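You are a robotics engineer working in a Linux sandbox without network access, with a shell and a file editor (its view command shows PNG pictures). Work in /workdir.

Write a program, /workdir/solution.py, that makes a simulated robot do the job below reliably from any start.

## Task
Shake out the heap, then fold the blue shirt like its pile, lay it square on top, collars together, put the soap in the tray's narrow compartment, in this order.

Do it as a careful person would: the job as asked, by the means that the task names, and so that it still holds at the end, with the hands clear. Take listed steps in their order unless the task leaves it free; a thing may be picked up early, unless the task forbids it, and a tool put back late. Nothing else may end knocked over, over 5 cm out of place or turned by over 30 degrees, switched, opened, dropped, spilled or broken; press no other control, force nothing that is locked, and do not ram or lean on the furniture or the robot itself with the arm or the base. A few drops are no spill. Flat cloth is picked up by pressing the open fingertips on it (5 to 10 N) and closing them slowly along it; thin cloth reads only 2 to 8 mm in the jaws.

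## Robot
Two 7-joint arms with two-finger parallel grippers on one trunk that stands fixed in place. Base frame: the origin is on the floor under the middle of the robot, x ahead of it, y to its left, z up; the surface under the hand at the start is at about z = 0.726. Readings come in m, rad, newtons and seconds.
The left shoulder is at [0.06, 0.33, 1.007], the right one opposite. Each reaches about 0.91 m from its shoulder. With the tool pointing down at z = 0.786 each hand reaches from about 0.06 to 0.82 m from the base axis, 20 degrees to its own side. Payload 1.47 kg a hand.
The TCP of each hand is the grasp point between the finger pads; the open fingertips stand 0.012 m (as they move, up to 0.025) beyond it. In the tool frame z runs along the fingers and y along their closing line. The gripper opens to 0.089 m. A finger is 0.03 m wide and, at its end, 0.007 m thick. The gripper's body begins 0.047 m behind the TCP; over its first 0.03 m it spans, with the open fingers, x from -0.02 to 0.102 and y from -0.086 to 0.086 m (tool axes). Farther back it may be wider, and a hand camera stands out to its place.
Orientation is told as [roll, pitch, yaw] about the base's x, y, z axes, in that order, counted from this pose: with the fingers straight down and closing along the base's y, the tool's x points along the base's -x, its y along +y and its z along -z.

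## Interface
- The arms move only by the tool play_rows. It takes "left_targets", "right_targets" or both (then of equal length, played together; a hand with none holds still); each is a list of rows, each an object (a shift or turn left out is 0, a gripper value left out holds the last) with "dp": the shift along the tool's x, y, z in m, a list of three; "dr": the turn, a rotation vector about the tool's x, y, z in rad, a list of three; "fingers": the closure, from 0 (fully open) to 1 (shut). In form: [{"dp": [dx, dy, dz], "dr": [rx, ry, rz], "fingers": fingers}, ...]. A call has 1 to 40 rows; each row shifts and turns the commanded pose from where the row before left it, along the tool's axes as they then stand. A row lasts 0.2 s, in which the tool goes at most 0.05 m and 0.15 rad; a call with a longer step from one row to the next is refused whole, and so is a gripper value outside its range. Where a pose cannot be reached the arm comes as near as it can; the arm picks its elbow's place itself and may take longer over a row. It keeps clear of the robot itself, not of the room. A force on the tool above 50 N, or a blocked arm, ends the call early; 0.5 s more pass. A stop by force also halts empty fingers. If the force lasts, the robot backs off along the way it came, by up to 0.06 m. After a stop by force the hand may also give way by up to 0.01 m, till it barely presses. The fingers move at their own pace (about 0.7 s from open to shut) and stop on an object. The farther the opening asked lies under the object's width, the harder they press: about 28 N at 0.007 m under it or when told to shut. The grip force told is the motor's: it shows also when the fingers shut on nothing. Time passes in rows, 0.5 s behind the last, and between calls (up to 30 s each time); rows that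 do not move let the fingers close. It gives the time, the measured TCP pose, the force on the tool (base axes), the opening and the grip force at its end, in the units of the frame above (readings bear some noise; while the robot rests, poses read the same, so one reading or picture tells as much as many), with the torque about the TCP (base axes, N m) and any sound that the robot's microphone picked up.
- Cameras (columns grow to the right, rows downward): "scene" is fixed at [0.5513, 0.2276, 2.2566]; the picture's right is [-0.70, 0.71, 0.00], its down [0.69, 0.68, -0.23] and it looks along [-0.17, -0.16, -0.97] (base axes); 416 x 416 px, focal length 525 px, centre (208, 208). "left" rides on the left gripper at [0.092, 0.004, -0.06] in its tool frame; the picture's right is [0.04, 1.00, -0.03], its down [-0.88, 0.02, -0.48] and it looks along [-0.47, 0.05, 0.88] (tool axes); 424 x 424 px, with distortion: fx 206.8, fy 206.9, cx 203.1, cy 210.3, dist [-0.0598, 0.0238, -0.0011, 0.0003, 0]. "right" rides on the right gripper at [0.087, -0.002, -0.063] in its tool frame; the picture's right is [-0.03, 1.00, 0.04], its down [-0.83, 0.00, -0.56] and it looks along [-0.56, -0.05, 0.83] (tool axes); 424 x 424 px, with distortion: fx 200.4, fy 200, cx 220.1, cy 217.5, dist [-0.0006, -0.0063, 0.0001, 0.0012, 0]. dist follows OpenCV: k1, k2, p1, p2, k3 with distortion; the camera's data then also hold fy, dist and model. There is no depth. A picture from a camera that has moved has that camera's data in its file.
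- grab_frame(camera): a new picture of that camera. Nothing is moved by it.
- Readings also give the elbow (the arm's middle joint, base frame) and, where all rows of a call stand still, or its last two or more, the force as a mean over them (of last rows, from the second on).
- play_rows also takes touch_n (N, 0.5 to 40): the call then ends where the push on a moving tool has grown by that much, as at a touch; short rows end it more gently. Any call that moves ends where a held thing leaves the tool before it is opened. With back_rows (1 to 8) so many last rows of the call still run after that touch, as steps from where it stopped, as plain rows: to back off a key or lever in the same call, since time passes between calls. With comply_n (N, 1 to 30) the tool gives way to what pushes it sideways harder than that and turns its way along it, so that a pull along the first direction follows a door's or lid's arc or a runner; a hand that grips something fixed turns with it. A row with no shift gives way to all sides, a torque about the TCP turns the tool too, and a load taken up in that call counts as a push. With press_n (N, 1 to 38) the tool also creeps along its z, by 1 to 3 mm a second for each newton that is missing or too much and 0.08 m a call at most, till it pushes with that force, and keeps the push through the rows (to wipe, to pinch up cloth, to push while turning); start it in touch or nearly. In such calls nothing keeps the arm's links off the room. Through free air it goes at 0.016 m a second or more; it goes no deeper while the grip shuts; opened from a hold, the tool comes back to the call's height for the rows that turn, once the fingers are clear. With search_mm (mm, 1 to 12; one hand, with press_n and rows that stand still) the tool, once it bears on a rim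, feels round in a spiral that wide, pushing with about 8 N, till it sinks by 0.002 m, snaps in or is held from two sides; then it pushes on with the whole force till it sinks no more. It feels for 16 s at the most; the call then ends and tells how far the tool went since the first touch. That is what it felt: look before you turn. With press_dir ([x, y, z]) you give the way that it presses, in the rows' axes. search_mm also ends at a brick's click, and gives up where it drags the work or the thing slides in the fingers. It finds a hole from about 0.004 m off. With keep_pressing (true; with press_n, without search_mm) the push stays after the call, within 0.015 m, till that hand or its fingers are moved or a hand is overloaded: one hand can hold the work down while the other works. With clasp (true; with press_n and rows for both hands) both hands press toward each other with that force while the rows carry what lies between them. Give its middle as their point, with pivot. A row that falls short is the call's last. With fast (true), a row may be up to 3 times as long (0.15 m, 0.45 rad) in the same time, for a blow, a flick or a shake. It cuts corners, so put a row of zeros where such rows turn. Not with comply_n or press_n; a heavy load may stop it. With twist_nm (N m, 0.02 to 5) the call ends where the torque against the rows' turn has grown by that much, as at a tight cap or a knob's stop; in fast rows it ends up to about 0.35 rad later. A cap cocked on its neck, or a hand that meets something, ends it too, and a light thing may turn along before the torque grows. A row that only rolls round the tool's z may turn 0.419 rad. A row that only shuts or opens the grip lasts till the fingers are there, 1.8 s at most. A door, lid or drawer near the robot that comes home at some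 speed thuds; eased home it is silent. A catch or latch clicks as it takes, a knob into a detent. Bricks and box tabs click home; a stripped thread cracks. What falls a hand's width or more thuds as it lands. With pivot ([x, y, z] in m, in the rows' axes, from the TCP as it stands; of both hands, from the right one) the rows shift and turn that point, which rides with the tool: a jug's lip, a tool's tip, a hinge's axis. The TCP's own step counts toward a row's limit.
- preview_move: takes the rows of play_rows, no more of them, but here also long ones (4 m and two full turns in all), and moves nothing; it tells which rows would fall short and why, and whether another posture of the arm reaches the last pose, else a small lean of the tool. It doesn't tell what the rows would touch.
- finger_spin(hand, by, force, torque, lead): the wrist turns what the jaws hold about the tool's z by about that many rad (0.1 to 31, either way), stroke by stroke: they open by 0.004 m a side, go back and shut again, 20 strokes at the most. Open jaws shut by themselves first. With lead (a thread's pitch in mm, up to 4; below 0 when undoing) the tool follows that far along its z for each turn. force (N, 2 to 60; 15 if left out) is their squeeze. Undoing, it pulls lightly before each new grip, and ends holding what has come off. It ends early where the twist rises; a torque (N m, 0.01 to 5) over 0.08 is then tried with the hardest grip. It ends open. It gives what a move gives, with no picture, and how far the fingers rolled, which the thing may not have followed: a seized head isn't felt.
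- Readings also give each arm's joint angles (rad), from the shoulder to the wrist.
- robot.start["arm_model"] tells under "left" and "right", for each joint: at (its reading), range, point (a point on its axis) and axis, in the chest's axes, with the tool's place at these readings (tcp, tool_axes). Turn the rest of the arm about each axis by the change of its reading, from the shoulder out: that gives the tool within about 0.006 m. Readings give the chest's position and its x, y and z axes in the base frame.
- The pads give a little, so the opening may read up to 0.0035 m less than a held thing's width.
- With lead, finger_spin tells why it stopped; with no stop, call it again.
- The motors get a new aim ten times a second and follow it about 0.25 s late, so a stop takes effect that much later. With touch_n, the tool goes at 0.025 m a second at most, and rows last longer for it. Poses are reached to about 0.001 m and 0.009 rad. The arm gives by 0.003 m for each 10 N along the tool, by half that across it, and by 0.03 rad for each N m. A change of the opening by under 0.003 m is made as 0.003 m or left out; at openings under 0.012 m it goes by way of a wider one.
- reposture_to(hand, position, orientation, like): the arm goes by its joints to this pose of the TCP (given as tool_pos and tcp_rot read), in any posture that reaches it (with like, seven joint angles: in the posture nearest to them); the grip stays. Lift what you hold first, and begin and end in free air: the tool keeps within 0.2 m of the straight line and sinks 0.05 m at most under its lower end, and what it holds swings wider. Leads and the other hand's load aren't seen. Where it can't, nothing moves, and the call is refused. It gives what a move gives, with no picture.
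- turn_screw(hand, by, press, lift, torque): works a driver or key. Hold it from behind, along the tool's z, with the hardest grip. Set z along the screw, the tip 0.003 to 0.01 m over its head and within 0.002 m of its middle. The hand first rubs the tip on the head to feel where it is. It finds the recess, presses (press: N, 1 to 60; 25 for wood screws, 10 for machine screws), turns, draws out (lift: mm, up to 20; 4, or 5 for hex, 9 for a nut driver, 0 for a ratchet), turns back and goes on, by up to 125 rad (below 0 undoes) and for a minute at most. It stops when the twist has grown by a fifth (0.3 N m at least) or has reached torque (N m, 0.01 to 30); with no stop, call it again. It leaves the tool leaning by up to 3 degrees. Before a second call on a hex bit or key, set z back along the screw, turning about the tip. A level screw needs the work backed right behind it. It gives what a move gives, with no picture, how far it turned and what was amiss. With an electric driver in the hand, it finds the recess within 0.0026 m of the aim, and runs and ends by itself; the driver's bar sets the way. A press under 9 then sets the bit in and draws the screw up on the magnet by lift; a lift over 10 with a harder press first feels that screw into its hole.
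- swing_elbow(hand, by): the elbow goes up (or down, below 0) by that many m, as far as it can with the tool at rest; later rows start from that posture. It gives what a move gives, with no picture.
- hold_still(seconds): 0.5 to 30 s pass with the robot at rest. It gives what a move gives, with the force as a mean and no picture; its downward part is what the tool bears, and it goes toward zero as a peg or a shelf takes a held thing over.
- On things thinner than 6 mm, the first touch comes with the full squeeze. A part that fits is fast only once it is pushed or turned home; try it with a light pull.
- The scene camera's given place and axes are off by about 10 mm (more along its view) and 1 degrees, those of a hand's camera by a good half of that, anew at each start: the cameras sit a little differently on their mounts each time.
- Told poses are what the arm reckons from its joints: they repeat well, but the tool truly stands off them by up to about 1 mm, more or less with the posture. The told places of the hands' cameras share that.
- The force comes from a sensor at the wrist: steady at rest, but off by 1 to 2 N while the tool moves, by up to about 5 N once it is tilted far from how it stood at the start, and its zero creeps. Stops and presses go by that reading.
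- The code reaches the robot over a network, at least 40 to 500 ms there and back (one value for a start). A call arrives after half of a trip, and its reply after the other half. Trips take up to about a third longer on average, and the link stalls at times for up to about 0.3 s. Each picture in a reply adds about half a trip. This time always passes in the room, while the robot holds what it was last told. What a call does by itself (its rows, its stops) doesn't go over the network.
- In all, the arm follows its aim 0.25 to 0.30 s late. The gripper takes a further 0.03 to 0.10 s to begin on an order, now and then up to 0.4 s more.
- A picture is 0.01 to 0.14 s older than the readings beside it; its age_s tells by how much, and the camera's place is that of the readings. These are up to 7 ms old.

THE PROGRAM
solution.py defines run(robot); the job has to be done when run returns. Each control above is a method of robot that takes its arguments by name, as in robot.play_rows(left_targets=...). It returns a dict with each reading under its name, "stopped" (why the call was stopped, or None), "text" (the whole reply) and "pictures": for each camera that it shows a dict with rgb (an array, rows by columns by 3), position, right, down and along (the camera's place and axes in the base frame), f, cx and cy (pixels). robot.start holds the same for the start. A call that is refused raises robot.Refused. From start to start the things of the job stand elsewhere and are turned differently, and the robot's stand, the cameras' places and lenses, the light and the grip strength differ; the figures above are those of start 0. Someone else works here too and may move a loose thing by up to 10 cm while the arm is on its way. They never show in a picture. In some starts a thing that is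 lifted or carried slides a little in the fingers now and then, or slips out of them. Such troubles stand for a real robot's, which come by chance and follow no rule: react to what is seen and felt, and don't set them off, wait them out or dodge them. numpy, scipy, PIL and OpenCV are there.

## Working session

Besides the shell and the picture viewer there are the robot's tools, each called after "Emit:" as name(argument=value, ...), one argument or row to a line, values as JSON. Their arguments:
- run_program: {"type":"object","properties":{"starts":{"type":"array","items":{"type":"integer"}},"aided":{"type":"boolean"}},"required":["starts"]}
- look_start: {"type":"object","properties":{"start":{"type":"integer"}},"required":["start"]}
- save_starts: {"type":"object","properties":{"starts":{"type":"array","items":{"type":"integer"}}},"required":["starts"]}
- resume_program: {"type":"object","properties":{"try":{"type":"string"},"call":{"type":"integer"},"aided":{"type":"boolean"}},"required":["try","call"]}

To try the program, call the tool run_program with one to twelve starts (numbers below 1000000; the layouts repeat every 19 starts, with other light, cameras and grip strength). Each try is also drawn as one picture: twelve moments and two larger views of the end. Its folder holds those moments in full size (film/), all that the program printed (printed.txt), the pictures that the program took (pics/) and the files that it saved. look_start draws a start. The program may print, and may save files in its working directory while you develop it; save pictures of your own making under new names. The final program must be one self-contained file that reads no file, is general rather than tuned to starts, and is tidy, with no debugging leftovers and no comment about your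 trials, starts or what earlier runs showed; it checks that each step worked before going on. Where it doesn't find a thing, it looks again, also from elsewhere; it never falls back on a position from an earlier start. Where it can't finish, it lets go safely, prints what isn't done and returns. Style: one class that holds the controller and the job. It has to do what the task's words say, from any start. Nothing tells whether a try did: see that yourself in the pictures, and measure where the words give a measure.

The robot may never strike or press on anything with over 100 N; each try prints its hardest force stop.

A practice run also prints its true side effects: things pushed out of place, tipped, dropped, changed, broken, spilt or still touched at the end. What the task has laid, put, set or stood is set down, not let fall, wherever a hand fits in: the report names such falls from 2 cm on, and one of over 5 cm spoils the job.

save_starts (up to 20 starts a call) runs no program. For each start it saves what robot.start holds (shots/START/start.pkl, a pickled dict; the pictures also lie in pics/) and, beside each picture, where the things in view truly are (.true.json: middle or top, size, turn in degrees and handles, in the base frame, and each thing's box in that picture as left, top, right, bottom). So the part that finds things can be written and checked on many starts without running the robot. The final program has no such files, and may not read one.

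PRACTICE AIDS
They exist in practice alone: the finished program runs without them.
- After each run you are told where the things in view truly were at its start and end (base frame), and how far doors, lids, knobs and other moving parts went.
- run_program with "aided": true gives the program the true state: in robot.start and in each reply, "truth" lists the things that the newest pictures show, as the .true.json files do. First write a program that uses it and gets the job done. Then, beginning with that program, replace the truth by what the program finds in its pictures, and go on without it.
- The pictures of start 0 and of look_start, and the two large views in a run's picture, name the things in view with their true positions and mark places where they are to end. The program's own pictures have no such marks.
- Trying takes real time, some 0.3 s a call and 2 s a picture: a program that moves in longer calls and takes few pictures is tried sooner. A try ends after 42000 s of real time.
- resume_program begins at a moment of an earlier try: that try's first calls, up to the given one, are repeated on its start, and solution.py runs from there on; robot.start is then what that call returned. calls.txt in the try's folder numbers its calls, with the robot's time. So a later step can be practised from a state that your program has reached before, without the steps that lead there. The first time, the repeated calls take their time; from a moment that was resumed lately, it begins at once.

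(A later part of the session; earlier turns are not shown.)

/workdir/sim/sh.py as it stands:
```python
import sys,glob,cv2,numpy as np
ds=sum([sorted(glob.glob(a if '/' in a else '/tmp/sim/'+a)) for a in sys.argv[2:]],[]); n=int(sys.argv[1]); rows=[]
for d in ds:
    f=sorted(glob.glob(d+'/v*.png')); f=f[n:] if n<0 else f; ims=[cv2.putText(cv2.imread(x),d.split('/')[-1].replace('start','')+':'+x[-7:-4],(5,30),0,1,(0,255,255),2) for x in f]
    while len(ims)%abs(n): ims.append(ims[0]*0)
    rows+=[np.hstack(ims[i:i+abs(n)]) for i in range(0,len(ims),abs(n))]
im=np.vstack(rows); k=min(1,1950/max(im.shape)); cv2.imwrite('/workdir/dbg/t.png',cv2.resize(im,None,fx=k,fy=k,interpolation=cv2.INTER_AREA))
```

View /workdir/dbg/t.png

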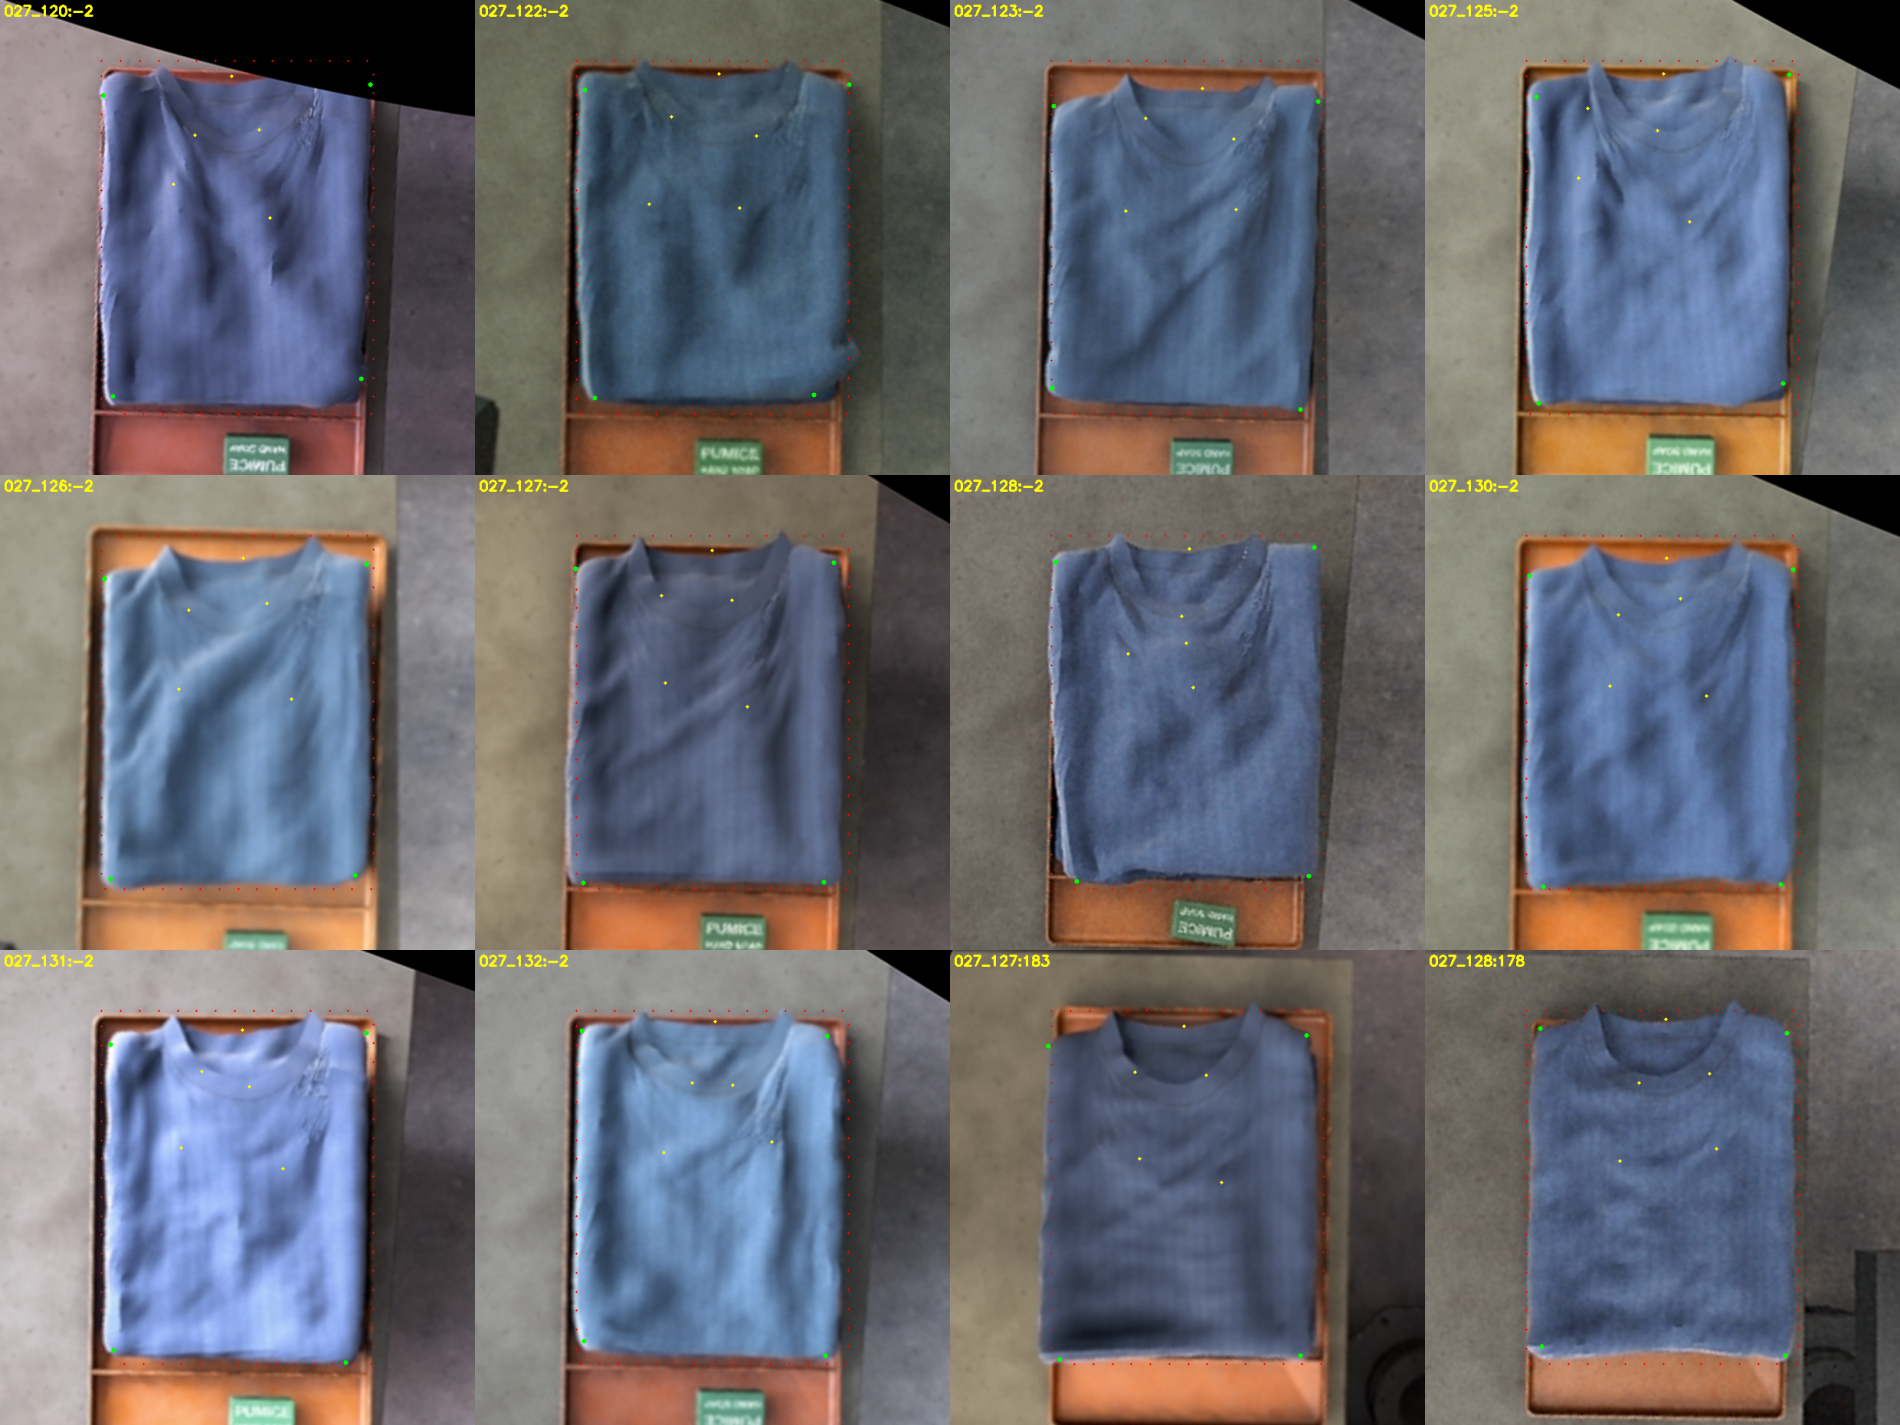

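```bash
cd /workdir; python3 sim/sh.py 4 'runs/027_start129'; cp dbg/t.png dbg/t2.png; python3 sim/sh.py 4 'runs/027_start118'; grep -h "FIT\|best_grips\|NECK\|OUTLINE\|LET GO" runs/027_start129/log.txt runs/027_start118/log.txt | sed 's/\([0-9]\.[0-9][0-9][0-9]\)[0-9]*/\1/g' | cut -c1-110; ./lg 027_128 366 384
```

```text
LET GO stopped in row 8 (left hand): the held thing left the tool; the commanded pose is now the measured one
FIT [-0.057 -0.177  1.51 ] -0.010 0.39
   best_grips ({'left': ([0.224, 0.398]), 'right': ([ 0.256, -0.08 ])}, (0.478), (0.113))
FIT [-0.021  0.46   5.247] 0.002 0.41
   best_grips ({'left': ([0.226, 0.474]), 'right': ([0.464, 0.088])}, (0.442), (0.180))
FIT [0.088 0.462 4.875] -0.018 0.47
   best_grips ({'left': ([0.338, 0.39 ]), 'right': ([ 0.4  , -0.058])}, (0.454), (0.152))
FIT [0.058 0.479 4.924] -0.006 0.45
   best_grips ({'left': ([0.312, 0.428]), 'right': ([ 0.396, -0.02 ])}, (0.454), (0.137))
NECK 0.61 True
OUTLINE [ 0.313  0.44  -1.603] [-17 -13  -9  -5   1   0   1   3   8   7 -14 -28 -31 -36 -43 -44 -43 -39 -37 -3
FIT [ 0.29  -0.178  1.664] 0.076 0.52
   best_grips ({'left': ([0.466, 0.416]), 'right': ([ 0.512, -0.138])}, (0.537), (0.040))
FIT [0.03  0.452 4.954] -0.018 0.44
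   best_grips ({'left': ([0.284, 0.396]), 'right': ([ 0.386, -0.044])}, (0.442), (0.167))
FIT [0.084 0.489 4.889] -0.008 0.47
   best_grips ({'left': ([0.332, 0.424]), 'right': ([ 0.402, -0.022])}, (0.454), (0.149))
FIT [0.107 0.459 4.835] -0.010 0.44
   best_grips ({'left': ([0.356, 0.394]), 'right': ([ 0.402, -0.078])}, (0.466), (0.145))
NECK 0.17 False
FIT [0.098 0.479 4.84 ] -0.014 0.43
   best_grips ({'left': ([0.334, 0.424]), 'right': ([ 0.39 , -0.046])}, (0.478), (0.117))
NECK 0.68 True
OUTLINE [ 0.316  0.44  -1.628] [-10  -5   0   5   9   2  -3  -6   3  -2 -19 -35 -46 -51 -47 -43 -37 -30 -26 -2
FIT [ 0.294 -0.181  1.669] 0.086 0.50
   best_grips ({'left': ([0.464, 0.414]), 'right': ([ 0.516, -0.13 ])}, (0.537), (0.053))
FIT [0.061 0.465 4.935] -0.014 0.41
   best_grips ({'left': ([0.312, 0.428]), 'right': ([ 0.408, -0.04 ])}, (0.466), (0.134))
NECK 0.12 False
FIT [0.101 0.494 4.85 ] 0.001 0.47
FIT [0.498 0.068 3.039] 0.034 0.28
   best_grips ({'left': ([0.476, 0.02 ]), 'right': ([ 0.146, -0.112])}, (0.555), (0.405))
FIT [0.04  0.508 4.93 ] -0.018 0.50
   best_grips ({'left': ([0.28 , 0.414]), 'right': ([0.38 , 0.006])}, (0.430), (0.221))
FIT [0.193 0.416 4.721] -0.006 0.29
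   best_grips ({'left': ([0.394, 0.4  ]), 'right': ([ 0.422, -0.152])}, (0.538), (0.058))
NECK 0.18 False
FIT [0.181 0.453 4.729] 0.006 0.31
   best_grips ({'left': ([0.404, 0.408]), 'right': ([ 0.416, -0.112])}, (0.514), (0.075))
NECK 0.48 True
LET GO stopped in row 2 (left hand): the held thing left the tool; the commanded pose is now the measured one
FIT [0.188 0.453 4.707] 0.006 0.32
   best_grips ({'left': ([0.414, 0.394]), 'right': ([ 0.408, -0.108])}, (0.502), (0.073))
NECK 0.61 True
OUTLINE [ 0.281  0.408 -1.578] [  2  -7  -7 -11 -16 -18 -18 -24  -7  -3  -3  -5  -5  -7  -6  -4  -4  -2  -1  -
FIT [0.288 0.406 4.594] 0.042 0.42
   best_grips ({'left': ([0.494, 0.36 ]), 'right': ([ 0.442, -0.172])}, (0.538), (0.025))
NECK 0.17 True
FIT [0.14  0.422 4.646] -0.004 0.30
   best_grips ({'left': ([0.356, 0.392]), 'right': ([ 0.326, -0.154])}, (0.538), (0.020))
NECK 0.22 False
FIT [0.174 0.447 4.689] -0.002 0.37
   best_grips ({'left': ([0.4, 0.4]), 'right': ([ 0.384, -0.12 ])}, (0.514), (0.047))
NECK 0.34 True
OUTLINE [ 0.271  0.425 -1.492] [  0  -2   1  -4 -10  -7  -9  -9   3   4  -1  -3  -6  -8  -9  -9 -10 -15 -19 -2
FIT [0.272 0.425 4.725] 0.042 0.41
   best_grips ({'left': ([0.494, 0.412]), 'right': ([ 0.516, -0.144])}, (0.527), (0.040))
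NECK 0.58 True
OUTLINE [ 0.274  0.43  -1.526] [ -3  -2  -1   0   1   0  -7  -5   6   2  -4  -5  -5  -6  -9 -13 -16 -18 -21 -2
LET GO the doubled shirt does not lie square
FIT [-0.275  0.395  5.488] -0.018 0.51
   best_grips ({'left': ([0.378, 0.23 ]), 'right': ([ 0.03 , -0.144])}, (0.539), (0.095))
FIT [0.162 0.44  4.857] 0.012 0.54
   best_grips ({'left': ([0.402, 0.418]), 'right': ([ 0.462, -0.086])}, (0.502), (0.070))
FIT [0.165 0.453 4.544] -0.002 0.28
[366] pic right locate_soap/look_at .28
 find_soap Box(centre=([.235, .219]), angle=(.0), size=([.07 , .042]))
[368] store_soap/carry_soap 1s t=879.8 r:[.235 .219 .039] w=71.5 [.5 -.6 .6]
[369] store_soap/carry_soap 2s t=882.0 r:[.235 .219 .009] w=71.5 [.3 -.3 .7]
[370] store_soap/carry_soap 2s t=884.0 r:[.235 .219 .01] w=44.0 [.4 .1 2.3]
[371] store_soap/carry_soap 7s t=889.4 r:[.078 -.452 .027] w=44.0 [.1 -1.6 1.7]
[372] store_soap/carry_soap 3s t=890.8 row 1 (right hand): TOUCH r:[.078 -.45 .026] w=44.0 [.4 -.1 2.]
[373] store_soap/carry_soap 2s t=892.2 r:[.078 -.451 .026] w=56.0 [.4 -.8 1.]
[374] store_soap/carry_soap 1s t=894.3 r:[.077 -.451 .166] w=88.8 [.4 -.7 .8]
[376] pic right locate_soap/look_at .28
 find_soap Box(centre=([.083, -.452]), angle=(1.5707963267948966), size=([.064, .042]))
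[379] pic left put_basket/look_at .28
[381] pic left put_basket/look_at .28
 find_basket (Box(centre=([.425, .461]), angle=(6.661338147750939e-16), size=([.285, .243])), (.07800000000000001))
[383] put_basket/move_basket 1s t=910.5 l:[.358 .339 .085] w=49.6 [-.2 .4 .2]
[384] put_basket/move_basket 2s t=912.9 l:[.357 .339 .05] w=49.6 [-.3 .6 .4]
```

View /workdir/dbg/t2.png

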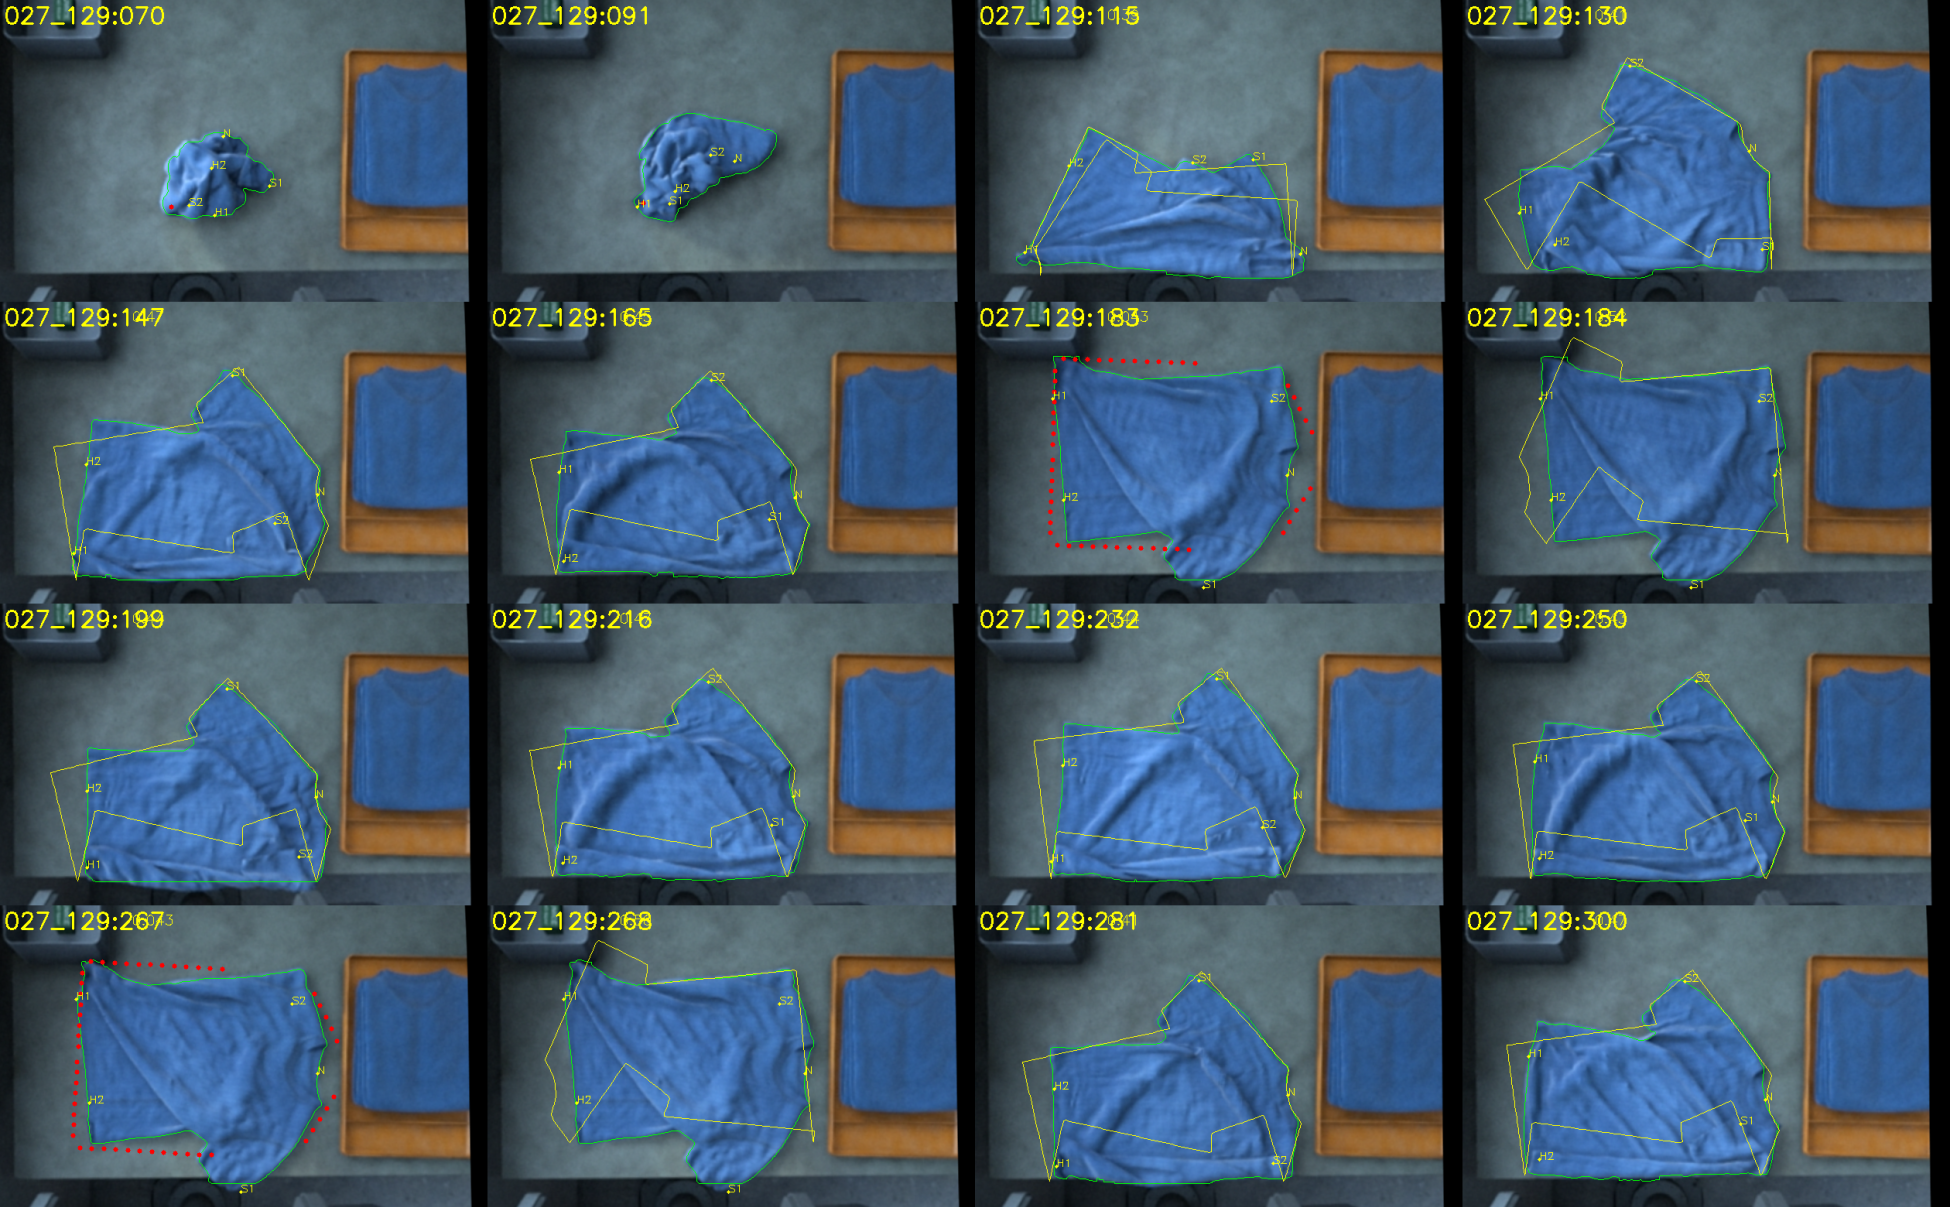

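View /workdir/dbg/t.png

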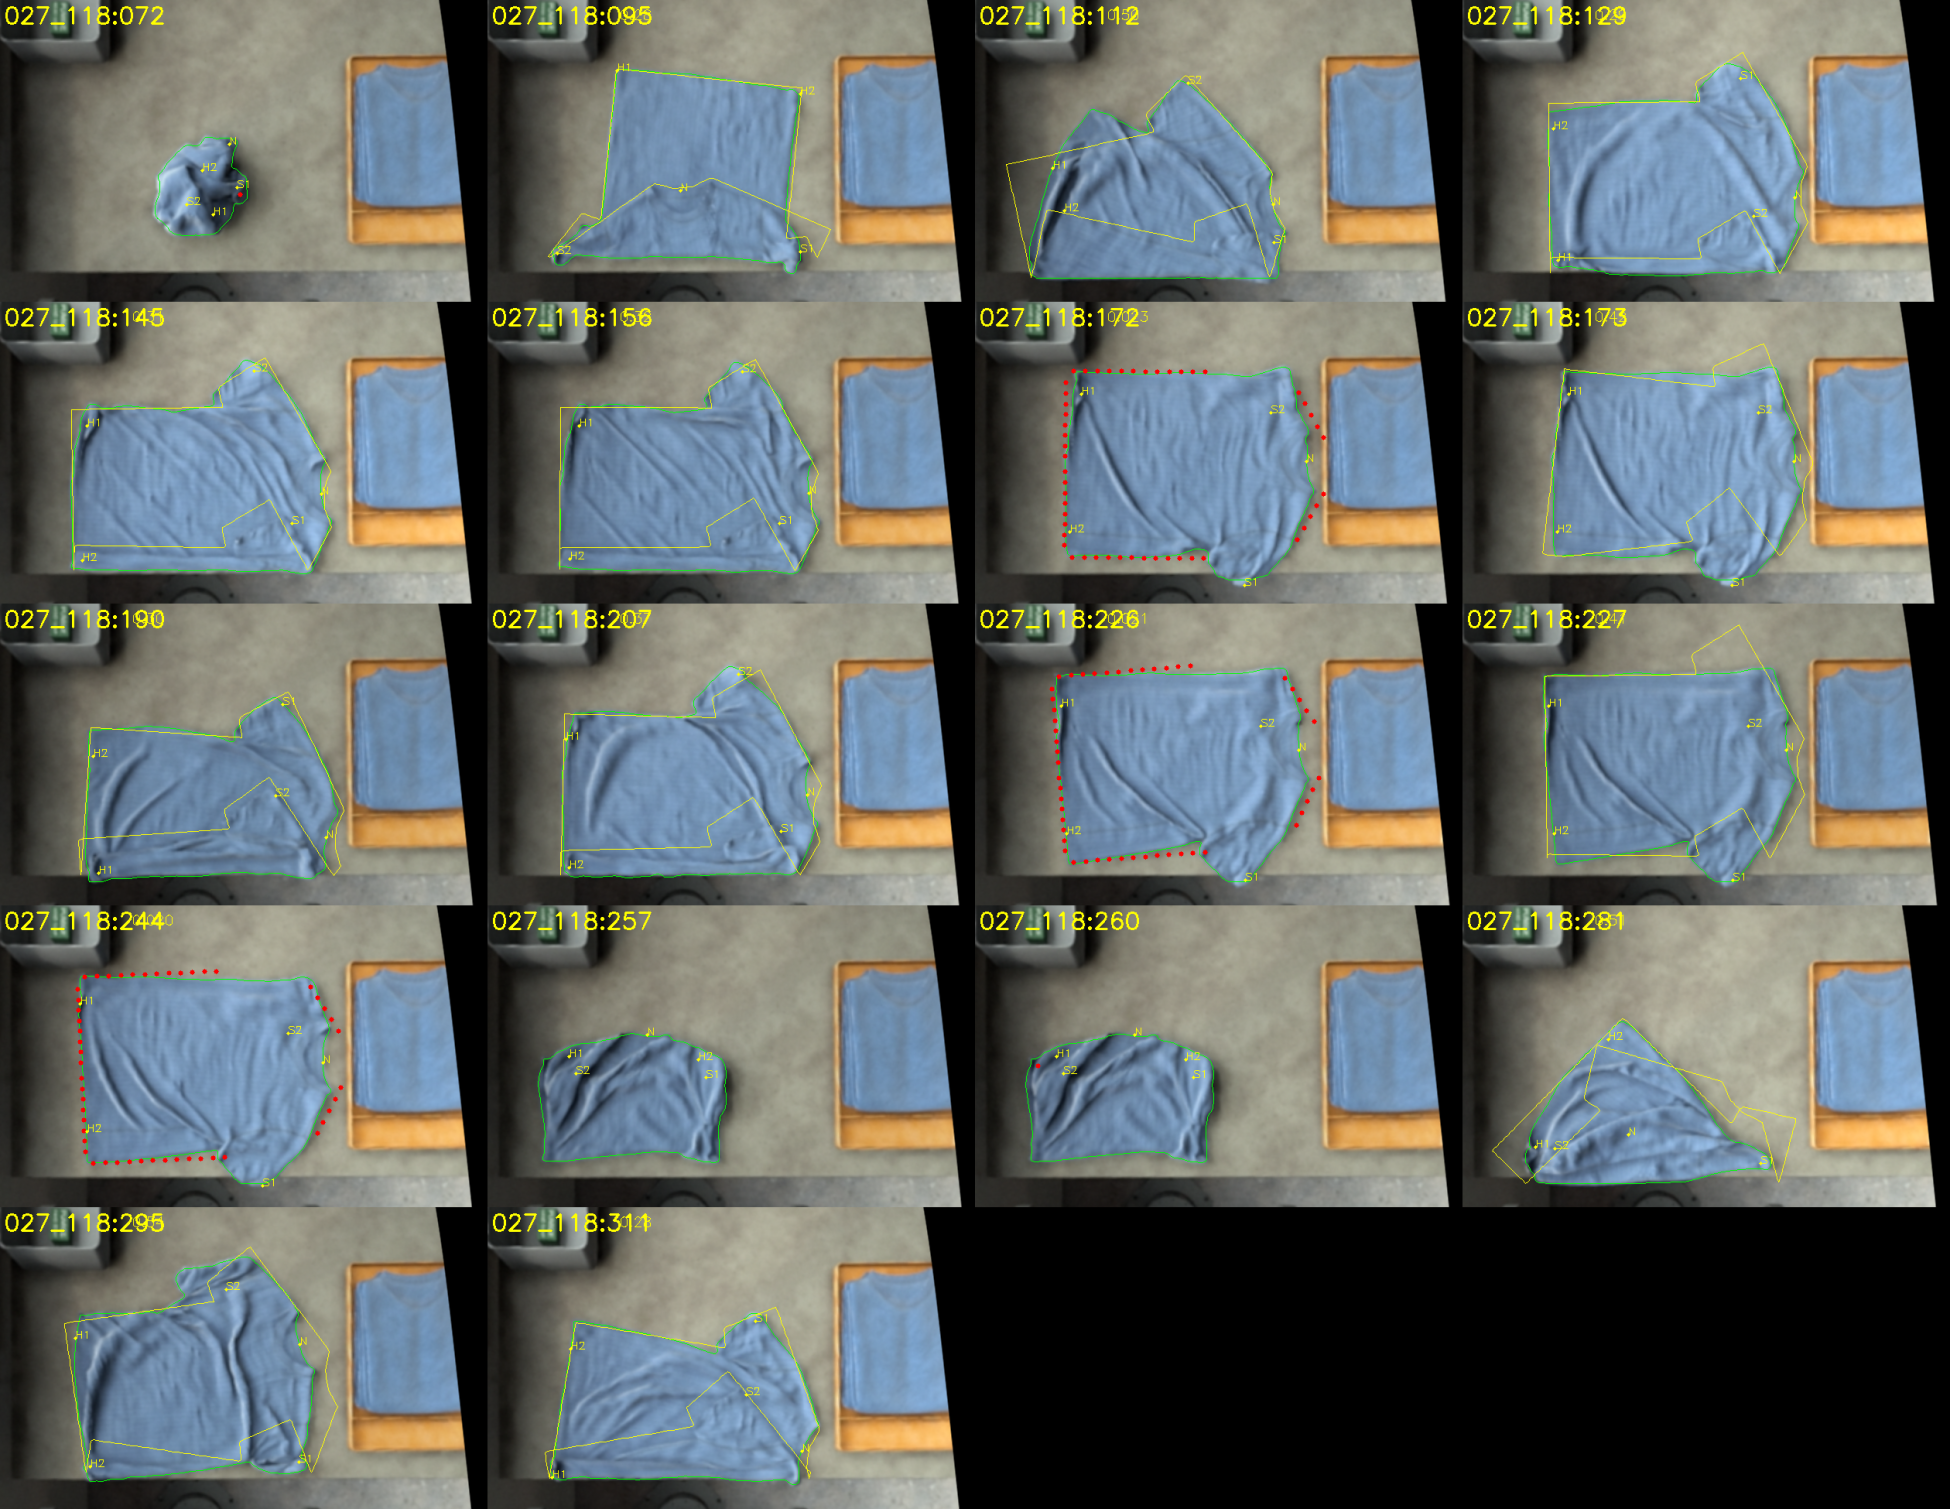

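```bash
cd /workdir; wc -l src/*.py; cat src/a_head.py src/b_ctrl.py
```

```text
  160 src/a_head.py
  200 src/b_ctrl.py
   90 src/c_cam.py
  101 src/d_find.py
  165 src/e_cloth.py
  208 src/f_rigid.py
  224 src/g_shirt.py
   38 src/h_job.py
   74 src/z_dev.py
 1260 total
"""Shake out a heaped shirt, fold it like its pile, stack it there, and put the soap in the tray."""
from collections import namedtuple
from contextlib import suppress
from itertools import product, starmap

import cv2
import numpy as np
from scipy import ndimage, optimize
from scipy.spatial.transform import Rotation

HANDS = ("left", "right")
CAMERAS = HANDS + ("scene",)
OTHER = {"left": "right", "right": "left"}
SIDE = {"left": 1, "right": -1}
TOLD_ZERO = np.diag([-1.0, 1.0, -1.0])      # tool axes at a told orientation of zero
CAMERA_AHEAD = np.diag([1.0, -1.0, -1.0])   # tool axes with the fingers down and the camera towards +x
UPPER_ARM, FOREARM = 0.2977, 0.351
WRIST_TO_TIP = (0.076, 0.272)               # along the tool's x and z
TIP_TO_CAMERA = (0.09, 0.0, -0.085)
FINGERTIP = 0.025                           # shut fingertips beyond the TCP
JAWS = 0.089
REACH = 0.909
HALF_BENCH = 0.6
WALL_SIDE = 0.52                            # the left hand keeps to the right of this v
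TRAY_RIM, SOAP_TOP, PILE_TOP = 0.017, 0.026, 0.043

# The cut of the shirt: length from the hem, and half width, from the hem's corner to the collar.
HALF_CUT = np.array([[0, 0.241], [0.392, 0.241], [0.380, 0.292], [0.503, 0.368], [0.668, 0.073], [0.65, 0.025]])
CUT = np.vstack([HALF_CUT, HALF_CUT[::-1] * [1, -1]])
SHOULDER = np.array([0.58, 0.23])
HALF_BODY = np.vstack([np.linspace([0, 0.02], [0, 0.21], 8), np.linspace([0.02, 0.241], [0.36, 0.241], 12), np.linspace([0.602, 0.19], HALF_CUT[4], 5)])
BODY = np.vstack([HALF_BODY, HALF_BODY[::-1] * [1, -1]])      # the rim that shows wherever the sleeves lie
HALF_COLLAR = np.array([[-0.022, 0.008], [-0.02, 0.025], [-0.012, 0.052], [0, 0.076], [-0.019, 0.094], [-0.028, 0.112], [-0.038, 0.132]])
COLLAR = np.vstack([HALF_COLLAR, HALF_COLLAR * [1, -1]])      # the rim round the collar, from the middle between its tips
SHIRT_LENGTH = 0.675

Box = namedtuple("Box", "centre angle size")


class Trouble(Exception):
    """A step did not work."""


def unit(angle):
    return np.stack([np.cos(angle), np.sin(angle)], -1)


def heading(vector):
    vector = np.asarray(vector)
    return np.arctan2(vector[..., 1], vector[..., 0])


def wrap(angle, near=0.0, period=2 * np.pi):
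    return (angle - near + period / 2) % period - period / 2 + near


def norm(vector):
    return np.linalg.norm(vector, axis=-1)


def tool_axes(yaw, lean):
    """Tool turned by yaw about the vertical, then tipped so that its fingers lean along the 2-vector lean."""
    yaw, lean = np.asarray(yaw, float), np.asarray(lean, float)
    zero = np.zeros_like(yaw)
    tip = Rotation.from_rotvec(np.stack([lean[..., 1], -lean[..., 0], zero], -1))
    return tip * Rotation.from_rotvec(np.stack([zero, zero, yaw], -1)) * Rotation.from_matrix(CAMERA_AHEAD)


def as_goal(pose):
    return dict(at=pose[:3], yaw=pose[3], lean=pose[4:])


def project(picture, points):
    """Pixel (column, row) of base-frame points; far outside the picture for those the lens cannot see."""
    rays = np.asarray(points, float) - picture["position"]
    depth = np.maximum(rays @ picture["along"], 1e-3)
    x, y = rays @ picture["right"] / depth, rays @ picture["down"] / depth
    k1, k2, p1, p2, k3 = picture.get("dist", np.zeros(5))
    r2 = np.minimum(x * x + y * y, 3.0)
    gain = 1 + r2 * (k1 + r2 * (k2 + r2 * k3))
    x, y = x * gain + 2 * p1 * x * y + p2 * (r2 + 2 * x * x), y * gain + p1 * (r2 + 2 * y * y) + 2 * p2 * x * y
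    pixels = np.stack([picture["cx"] + picture["f"] * x, picture["cy"] + picture.get("fy", picture["f"]) * y], -1)
    return np.where(r2[..., None] < 3.0, pixels - 0.5, -1e3)


def camera_axes(picture):
    return np.stack([picture["right"], picture["down"], picture["along"]], 1)


def remounted(picture, error):
    """The picture with its camera turned and shifted along its own axes by the six values of error."""
    axes = camera_axes(picture)
    right, down, along = (axes @ Rotation.from_rotvec(error[:3]).as_matrix()).T
    return {**picture, "position": picture["position"] + axes @ error[3:], "right": right, "down": down, "along": along}


def blur(image, sigma):
    return cv2.GaussianBlur(image.astype(np.float32), (0, 0), sigma)


def grown(mask, cells):
    """The mask widened by so many cells, or narrowed if that is below zero."""
    if cells < 0:
        return ~grown(~mask, -cells)
    return cv2.distanceTransform((~mask).astype(np.uint8), cv2.DIST_L2, 5) <= cells


def colour_ratio(image, over, under):
    """Log ratio of two colour channels: it hardly changes with the brightness."""
    image = blur(image, 0.8) + 4
    return np.log(image[..., over] / image[..., under])


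def largest_blob(mask, clean=3):
    mask = cv2.morphologyEx(mask.astype(np.uint8), cv2.MORPH_OPEN, np.ones((clean, clean), np.uint8))
    outlines, _ = cv2.findContours(mask, cv2.RETR_EXTERNAL, cv2.CHAIN_APPROX_NONE)
    blob = np.zeros_like(mask)
    if outlines:
        cv2.drawContours(blob, [max(outlines, key=cv2.contourArea)], 0, 1, -1)
    return blob > 0

def flat_axes(angle):
    """Rows: the direction of this heading, and the one to its left."""
    return unit(angle + np.array([0, np.pi / 2]))


def corners(box):
    return box.centre + np.array([[1, 1], [1, -1], [-1, -1], [-1, 1]]) * box.size / 2 @ flat_axes(box.angle)


def box_around(points, near):
    """Smallest box around points, its length taken along the side nearest to the heading near."""
    angle = wrap(np.radians(cv2.minAreaRect(1000 * points.astype(np.float32))[2]), near, np.pi / 2)
    local = points @ flat_axes(angle).T
    return Box((local.min(0) + local.max(0)) / 2 @ flat_axes(angle), angle, np.ptp(local, axis=0))


def resampled(outline, spacing):
    """Evenly spaced points round a closed outline."""
    outline = np.vstack([outline, outline[:1]])
    run = np.r_[0, np.cumsum(norm(np.diff(outline, axis=0)))]
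    return np.stack([np.interp(np.arange(0, run[-1], spacing), run, column) for column in outline.T], -1)


def depth_map(mask, cell):
    """How far each cell lies inside the mask; below zero outside it."""
    inner, outer = (cv2.distanceTransform(part.astype(np.uint8), cv2.DIST_L2, 5) for part in (mask, ~mask))
    return (inner - outer) * cell


def lattice(*ranges):
    """All combinations of values from these ranges, one to a row."""
    return np.stack(np.meshgrid(*ranges), -1).reshape(-1, len(ranges))


def turned(points, angle):
    c, s = np.cos(angle), np.sin(angle)
    return np.stack([c * points[..., 0] - s * points[..., 1], s * points[..., 0] + c * points[..., 1]], -1)



class ShirtJob:
    """Controller and job. Places are given in the bench frame: u inwards from the bench's near edge,
    v to the left of its middle, h above its top."""

    CELL = 0.002
    MAP_U = np.arange(0.80, -0.12, -CELL)
    MAP_V = np.arange(0.70, -0.76, -CELL)

    def __init__(self, robot):
        self.robot = robot
        self.state = robot.start
        self.shoulder = {h: np.array([0.06, 0.33 * SIDE[h], 1.007]) for h in HANDS}
        self.chance = np.random.default_rng(0)
        self.cells = np.stack(np.meshgrid(self.MAP_U, self.MAP_V, indexing="ij"), -1)
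        self.shakes_left = 24
        self.forget()

    def forget(self):
        """Know nothing of the room but that there is a bench ahead."""
        self.origin, self.turn = np.array([0.25, -0.15, 0.726]), 0.0
        self.mount = {camera: np.zeros(6) for camera in CAMERAS}
        self.tray = self.tray_home = self.pile = self.basket = self.basket_home = self.basket_rim = self.soap_place = None

    # ---------------------------------------------------------------- frames and motion

    def call(self, control, **arguments):
        try:
            reply = getattr(self.robot, control)(**arguments)
        except self.robot.Refused as refusal:
            raise Trouble(str(refusal)) from refusal
        if "left_tool_pos" in reply:
            self.state = reply
        return reply

    def bench_axes(self):
        c, s = np.cos(self.turn), np.sin(self.turn)
        return np.array([[c, -s, 0], [s, c, 0], [0, 0, 1]])

    def to_base(self, points):
        return np.asarray(points, float) @ self.bench_axes().T + self.origin

    def to_bench(self, points):
        return (np.asarray(points, float) - self.origin) @ self.bench_axes()

    def axes(self, hand):
        """Tool axes of a hand in the base frame, as columns."""
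        return Rotation.from_euler("xyz", self.state[hand + "_tcp_rot"]).as_matrix() @ TOLD_ZERO

    def place(self, hand):
        """Place of a hand's fingertips."""
        return self.to_bench(self.state[hand + "_tool_pos"] + FINGERTIP * self.axes(hand)[:, 2])

    def force(self, hand):
        return np.array(self.state[hand + "_wrist_force"]) @ self.bench_axes()

    def holds(self, hand):
        return 0.0008 < self.state[hand + "_gripper_width"] < 0.025

    def holds_soap(self, hand):
        return 0.019 < self.state[hand + "_gripper_width"] < 0.06 and self.state[hand + "_finger_force"] > 5

    def from_shoulder(self, hand, points):
        return np.asarray(points, float) - self.to_bench(self.shoulder[hand])[:np.shape(points)[-1]]

    def outward(self, hand, points):
        """Heading from a hand's shoulder to these places."""
        return heading(self.from_shoulder(hand, points))

    def pose(self, hand):
        """(u, v, h, yaw, lean along u, lean along v) of a hand."""
        axes = self.bench_axes().T @ self.axes(hand)
        flat = norm(axes[:2, 2])
        lean = axes[:2, 2] / max(flat, 1e-9) * np.arctan2(flat, -axes[2, 2])
        camera = CAMERA_AHEAD @ tool_axes(0.0, lean).inv().apply(axes[:, 0])
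        place = self.place(hand)
        return np.r_[place, wrap(heading(camera), self.outward(hand, place)), lean]

    def reachable(self, hand, poses):
        """The poses, drawn in to the arm's reach and leaning outwards or inwards as far as that takes."""
        poses = np.array(poses, float)
        arm = self.from_shoulder(hand, poses[:, :3])
        excess = np.maximum(1 - np.sqrt(REACH ** 2 - arm[:, 2] ** 2) / norm(arm[:, :2]), 0)
        poses[:, :2] -= arm[:, :2] * excess[:, None]
        arm = self.from_shoulder(hand, poses[:, :3])
        length, tool = norm(arm), np.hypot(*WRIST_TO_TIP)
        wrist = np.interp(length, [0.765, 0.919], [0.605, 0.642])
        slack = np.arccos(np.clip((length ** 2 + tool ** 2 - wrist ** 2) / (2 * length * tool), -1, 1))
        least = np.arccos(-arm[:, 2] / norm(arm)) - np.arctan2(*WRIST_TO_TIP) - slack
        room = (norm(arm[:, :2]) - np.interp(arm[:, 2], [0.0, 0.3], [0.19, 0.12])) / tool
        most = np.arcsin(np.minimum(room, 0.9)) + 5 * np.maximum(room - 0.9, 0) - np.arctan2(*WRIST_TO_TIP)
        out = unit(heading(arm))
        lean = (poses[:, 4:] * out).sum(1)
        poses[:, 4:] += out * (np.maximum(np.minimum(lean, most), least) - lean)[:, None]
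        return poses

    def move(self, *legs, speed=0.5, **options):
        """Play legs one after the other. A leg maps hands to their goals (at, yaw, lean, gap; each optional)
        and may give its own speed or least number of rows. A goal with a place and no lean is upright.
        Tells whether the hands got there."""
        hands = [h for h in HANDS if any(h in leg for leg in legs)]
        track = {h: [self.pose(h)] for h in hands}
        gaps = {h: [] for h in hands}
        share = np.linspace(0, 1, 25)
        for leg in legs:
            step = 0.198 * min(leg.get("speed", speed), 0.24 if options else 0.74)
            swing = 0.14 if step < 0.05 else 0.36
            lines, cost = {}, np.full(len(share) - 1, 1e-9)
            for h in hands:
                goal, first = leg.get(h, {}), track[h][-1]
                at = goal.get("at", first[:3])
                last = np.r_[at, goal.get("yaw", first[3]), goal.get("lean", (0, 0) if "at" in goal else first[4:])]
                fit = (lambda poses: self.reachable(h, poses)) if "at" in goal else np.array
                lines[h] = fit(first + share[:, None] * (fit([last])[0] - first))
                lines[h] += (1 - share[:, None]) * (first - lines[h][0])
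                axes = tool_axes(lines[h][:, 3], lines[h][:, 4:])
                cost = np.max([cost, (axes[:-1].inv() * axes[1:]).magnitude() / swing,
                               norm(np.diff(lines[h][:, :3] - axes.apply([0, 0, FINGERTIP]), axis=0)) / step], 0)
            cost = np.r_[0, np.cumsum(cost)]
            marks = np.linspace(0, cost[-1], max(leg.get("rows", 1), int(np.ceil(cost[-1]))) + 1)[1:]
            for h in hands:
                track[h] += list(np.stack([np.interp(marks, cost, column) for column in lines[h].T], -1))
                gaps[h] += [leg.get(h, {}).get("gap")] * len(marks)
        rows = {}
        for h in hands:
            poses = np.array(track[h])
            axes = tool_axes(poses[:, 3], poses[:, 4:])
            shifts = axes[:-1].inv().apply(np.diff(poses[:, :3] - axes.apply([0, 0, FINGERTIP]), axis=0))
            turns = (axes[:-1].inv() * axes[1:]).as_rotvec()
            if norm(shifts).max() > 0.0499 or norm(turns).max() > 0.1499:
                options["fast"] = True
            rows[h] = [{"dp": dp.tolist(), "dr": dr.tolist(), **({} if gap is None else {"fingers": 1 - float(gap) / JAWS})}
                       for dp, dr, gap in zip(shifts, turns, gaps[h])]
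        for start in range(0, len(rows[hands[0]]), 40):
            reply = self.call("play_rows", **{h + "_targets": rows[h][start:start + 40] for h in hands}, **options)
            if reply["stopped"] or any(norm(self.place(h) - track[h][:start + 41][-1][:3]) > 0.035 for h in hands):
                return False
        return True

    def go(self, *legs, **options):
        if not self.move(*legs, **options):
            raise Trouble(self.state["stopped"] or "a hand fell short of its goal")

    def shifted(self, hand, by, **more):
        """A goal that keeps the hand's lean."""
        return dict(at=self.place(hand) + by, lean=self.pose(hand)[4:], **more)

    def arm_line(self, hand, pose):
        """Shoulder, elbow, wrist and fingertips at a pose, with the elbow straight above the line to the wrist."""
        shoulder = self.to_bench(self.shoulder[hand])
        wrist = pose[:3] - tool_axes(pose[3], pose[4:]).apply([WRIST_TO_TIP[0], 0, WRIST_TO_TIP[1]])
        arm = wrist - shoulder
        slope = np.arcsin(arm[2] / norm(arm)) + np.arccos(np.clip((arm @ arm + UPPER_ARM ** 2 - FOREARM ** 2) / (2 * UPPER_ARM * norm(arm)), -1, 1))
        return np.array([shoulder, shoulder + UPPER_ARM * np.r_[np.cos(slope) * unit(heading(arm)), np.sin(slope)], wrist, pose[:3]])

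    def reposture(self, hand, pose):
        """Go to a pose by the joints, ending with the elbow straight above the line to the wrist."""
        shoulder, elbow, wrist, _ = self.arm_line(hand, pose)
        out = heading(wrist - shoulder)
        lift = np.arctan2((elbow - shoulder)[:2] @ unit(out), (elbow - shoulder)[2]) - 0.177
        bend = np.arccos(np.clip((elbow - shoulder) @ (wrist - elbow) / UPPER_ARM / norm(wrist - elbow), -1, 1)) + 0.4
        like = [-SIDE[hand] * (out + self.turn), lift, 0, bend, 0, np.pi - pose[4:] @ unit(out) - lift - bend, SIDE[hand] * wrap(pose[3] - out)]
        axes = self.bench_axes() @ tool_axes(pose[3], pose[4:]).as_matrix()
        self.call("reposture_to", hand=hand, position=(self.to_base(pose[:3]) - FINGERTIP * axes[:, 2]).tolist(), like=[float(q) for q in like],
                  orientation=Rotation.from_matrix(axes @ TOLD_ZERO).as_euler("xyz").tolist())

    def travel(self, goals):
        """Take empty hands through free air to their goals by the joints, which keeps the elbows up."""
        for hands in (list(goals), list(goals)[::-1]):
            try:
                for h in hands:
                    pose = self.reachable(h, [[*goals[h]["at"], goals[h]["yaw"], *goals[h].get("lean", (0, 0))]])[0]
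                    if norm(pose - self.pose(h)) > 0.03:
                        self.reposture(h, pose)
                return
            except Trouble:
                pass
        self.go(goals)

    def straighten(self, hand):
        """Bring back an elbow that has wandered sideways; the hand has to be in free air."""
        joints = self.state[hand + "_joint angles"]
        if max(abs(joints[2]), abs(joints[4])) > (0.3 if self.to_bench(self.shoulder[hand])[1] > WALL_SIDE - 0.11 else 0.7):
            self.reposture(hand, self.pose(hand))

    def farthest(self, hand, v, height, spare=0.015):
        """The greatest u that a hand reaches at this v and height."""
        shoulder = self.to_bench(self.shoulder[hand])
        return shoulder[0] + np.sqrt(max((REACH - spare) ** 2 - (v - shoulder[1]) ** 2 - (height - shoulder[2]) ** 2, 0))

    def level_grip(self, hand, at, yaw, **more):
        """A goal near this yaw with both fingertips equally high, leaning only as far as the reach demands."""
        out = self.outward(hand, at)
        lean = self.reachable(hand, [[*at, 0, 0, 0]])[0, 4:] @ unit(out)
        if abs(lean) > 0.03:
            play = np.interp(abs(lean), [0.3, 0.8], [0.7, 0.2])
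            yaw = np.clip(wrap(yaw, out, np.pi), out - play, out + play)
            lean /= np.cos(yaw - out)
        return dict(at=np.add(at, [0, 0, 0.015 * abs(np.sin(lean))]), yaw=yaw, lean=lean * unit(yaw), **more)
```

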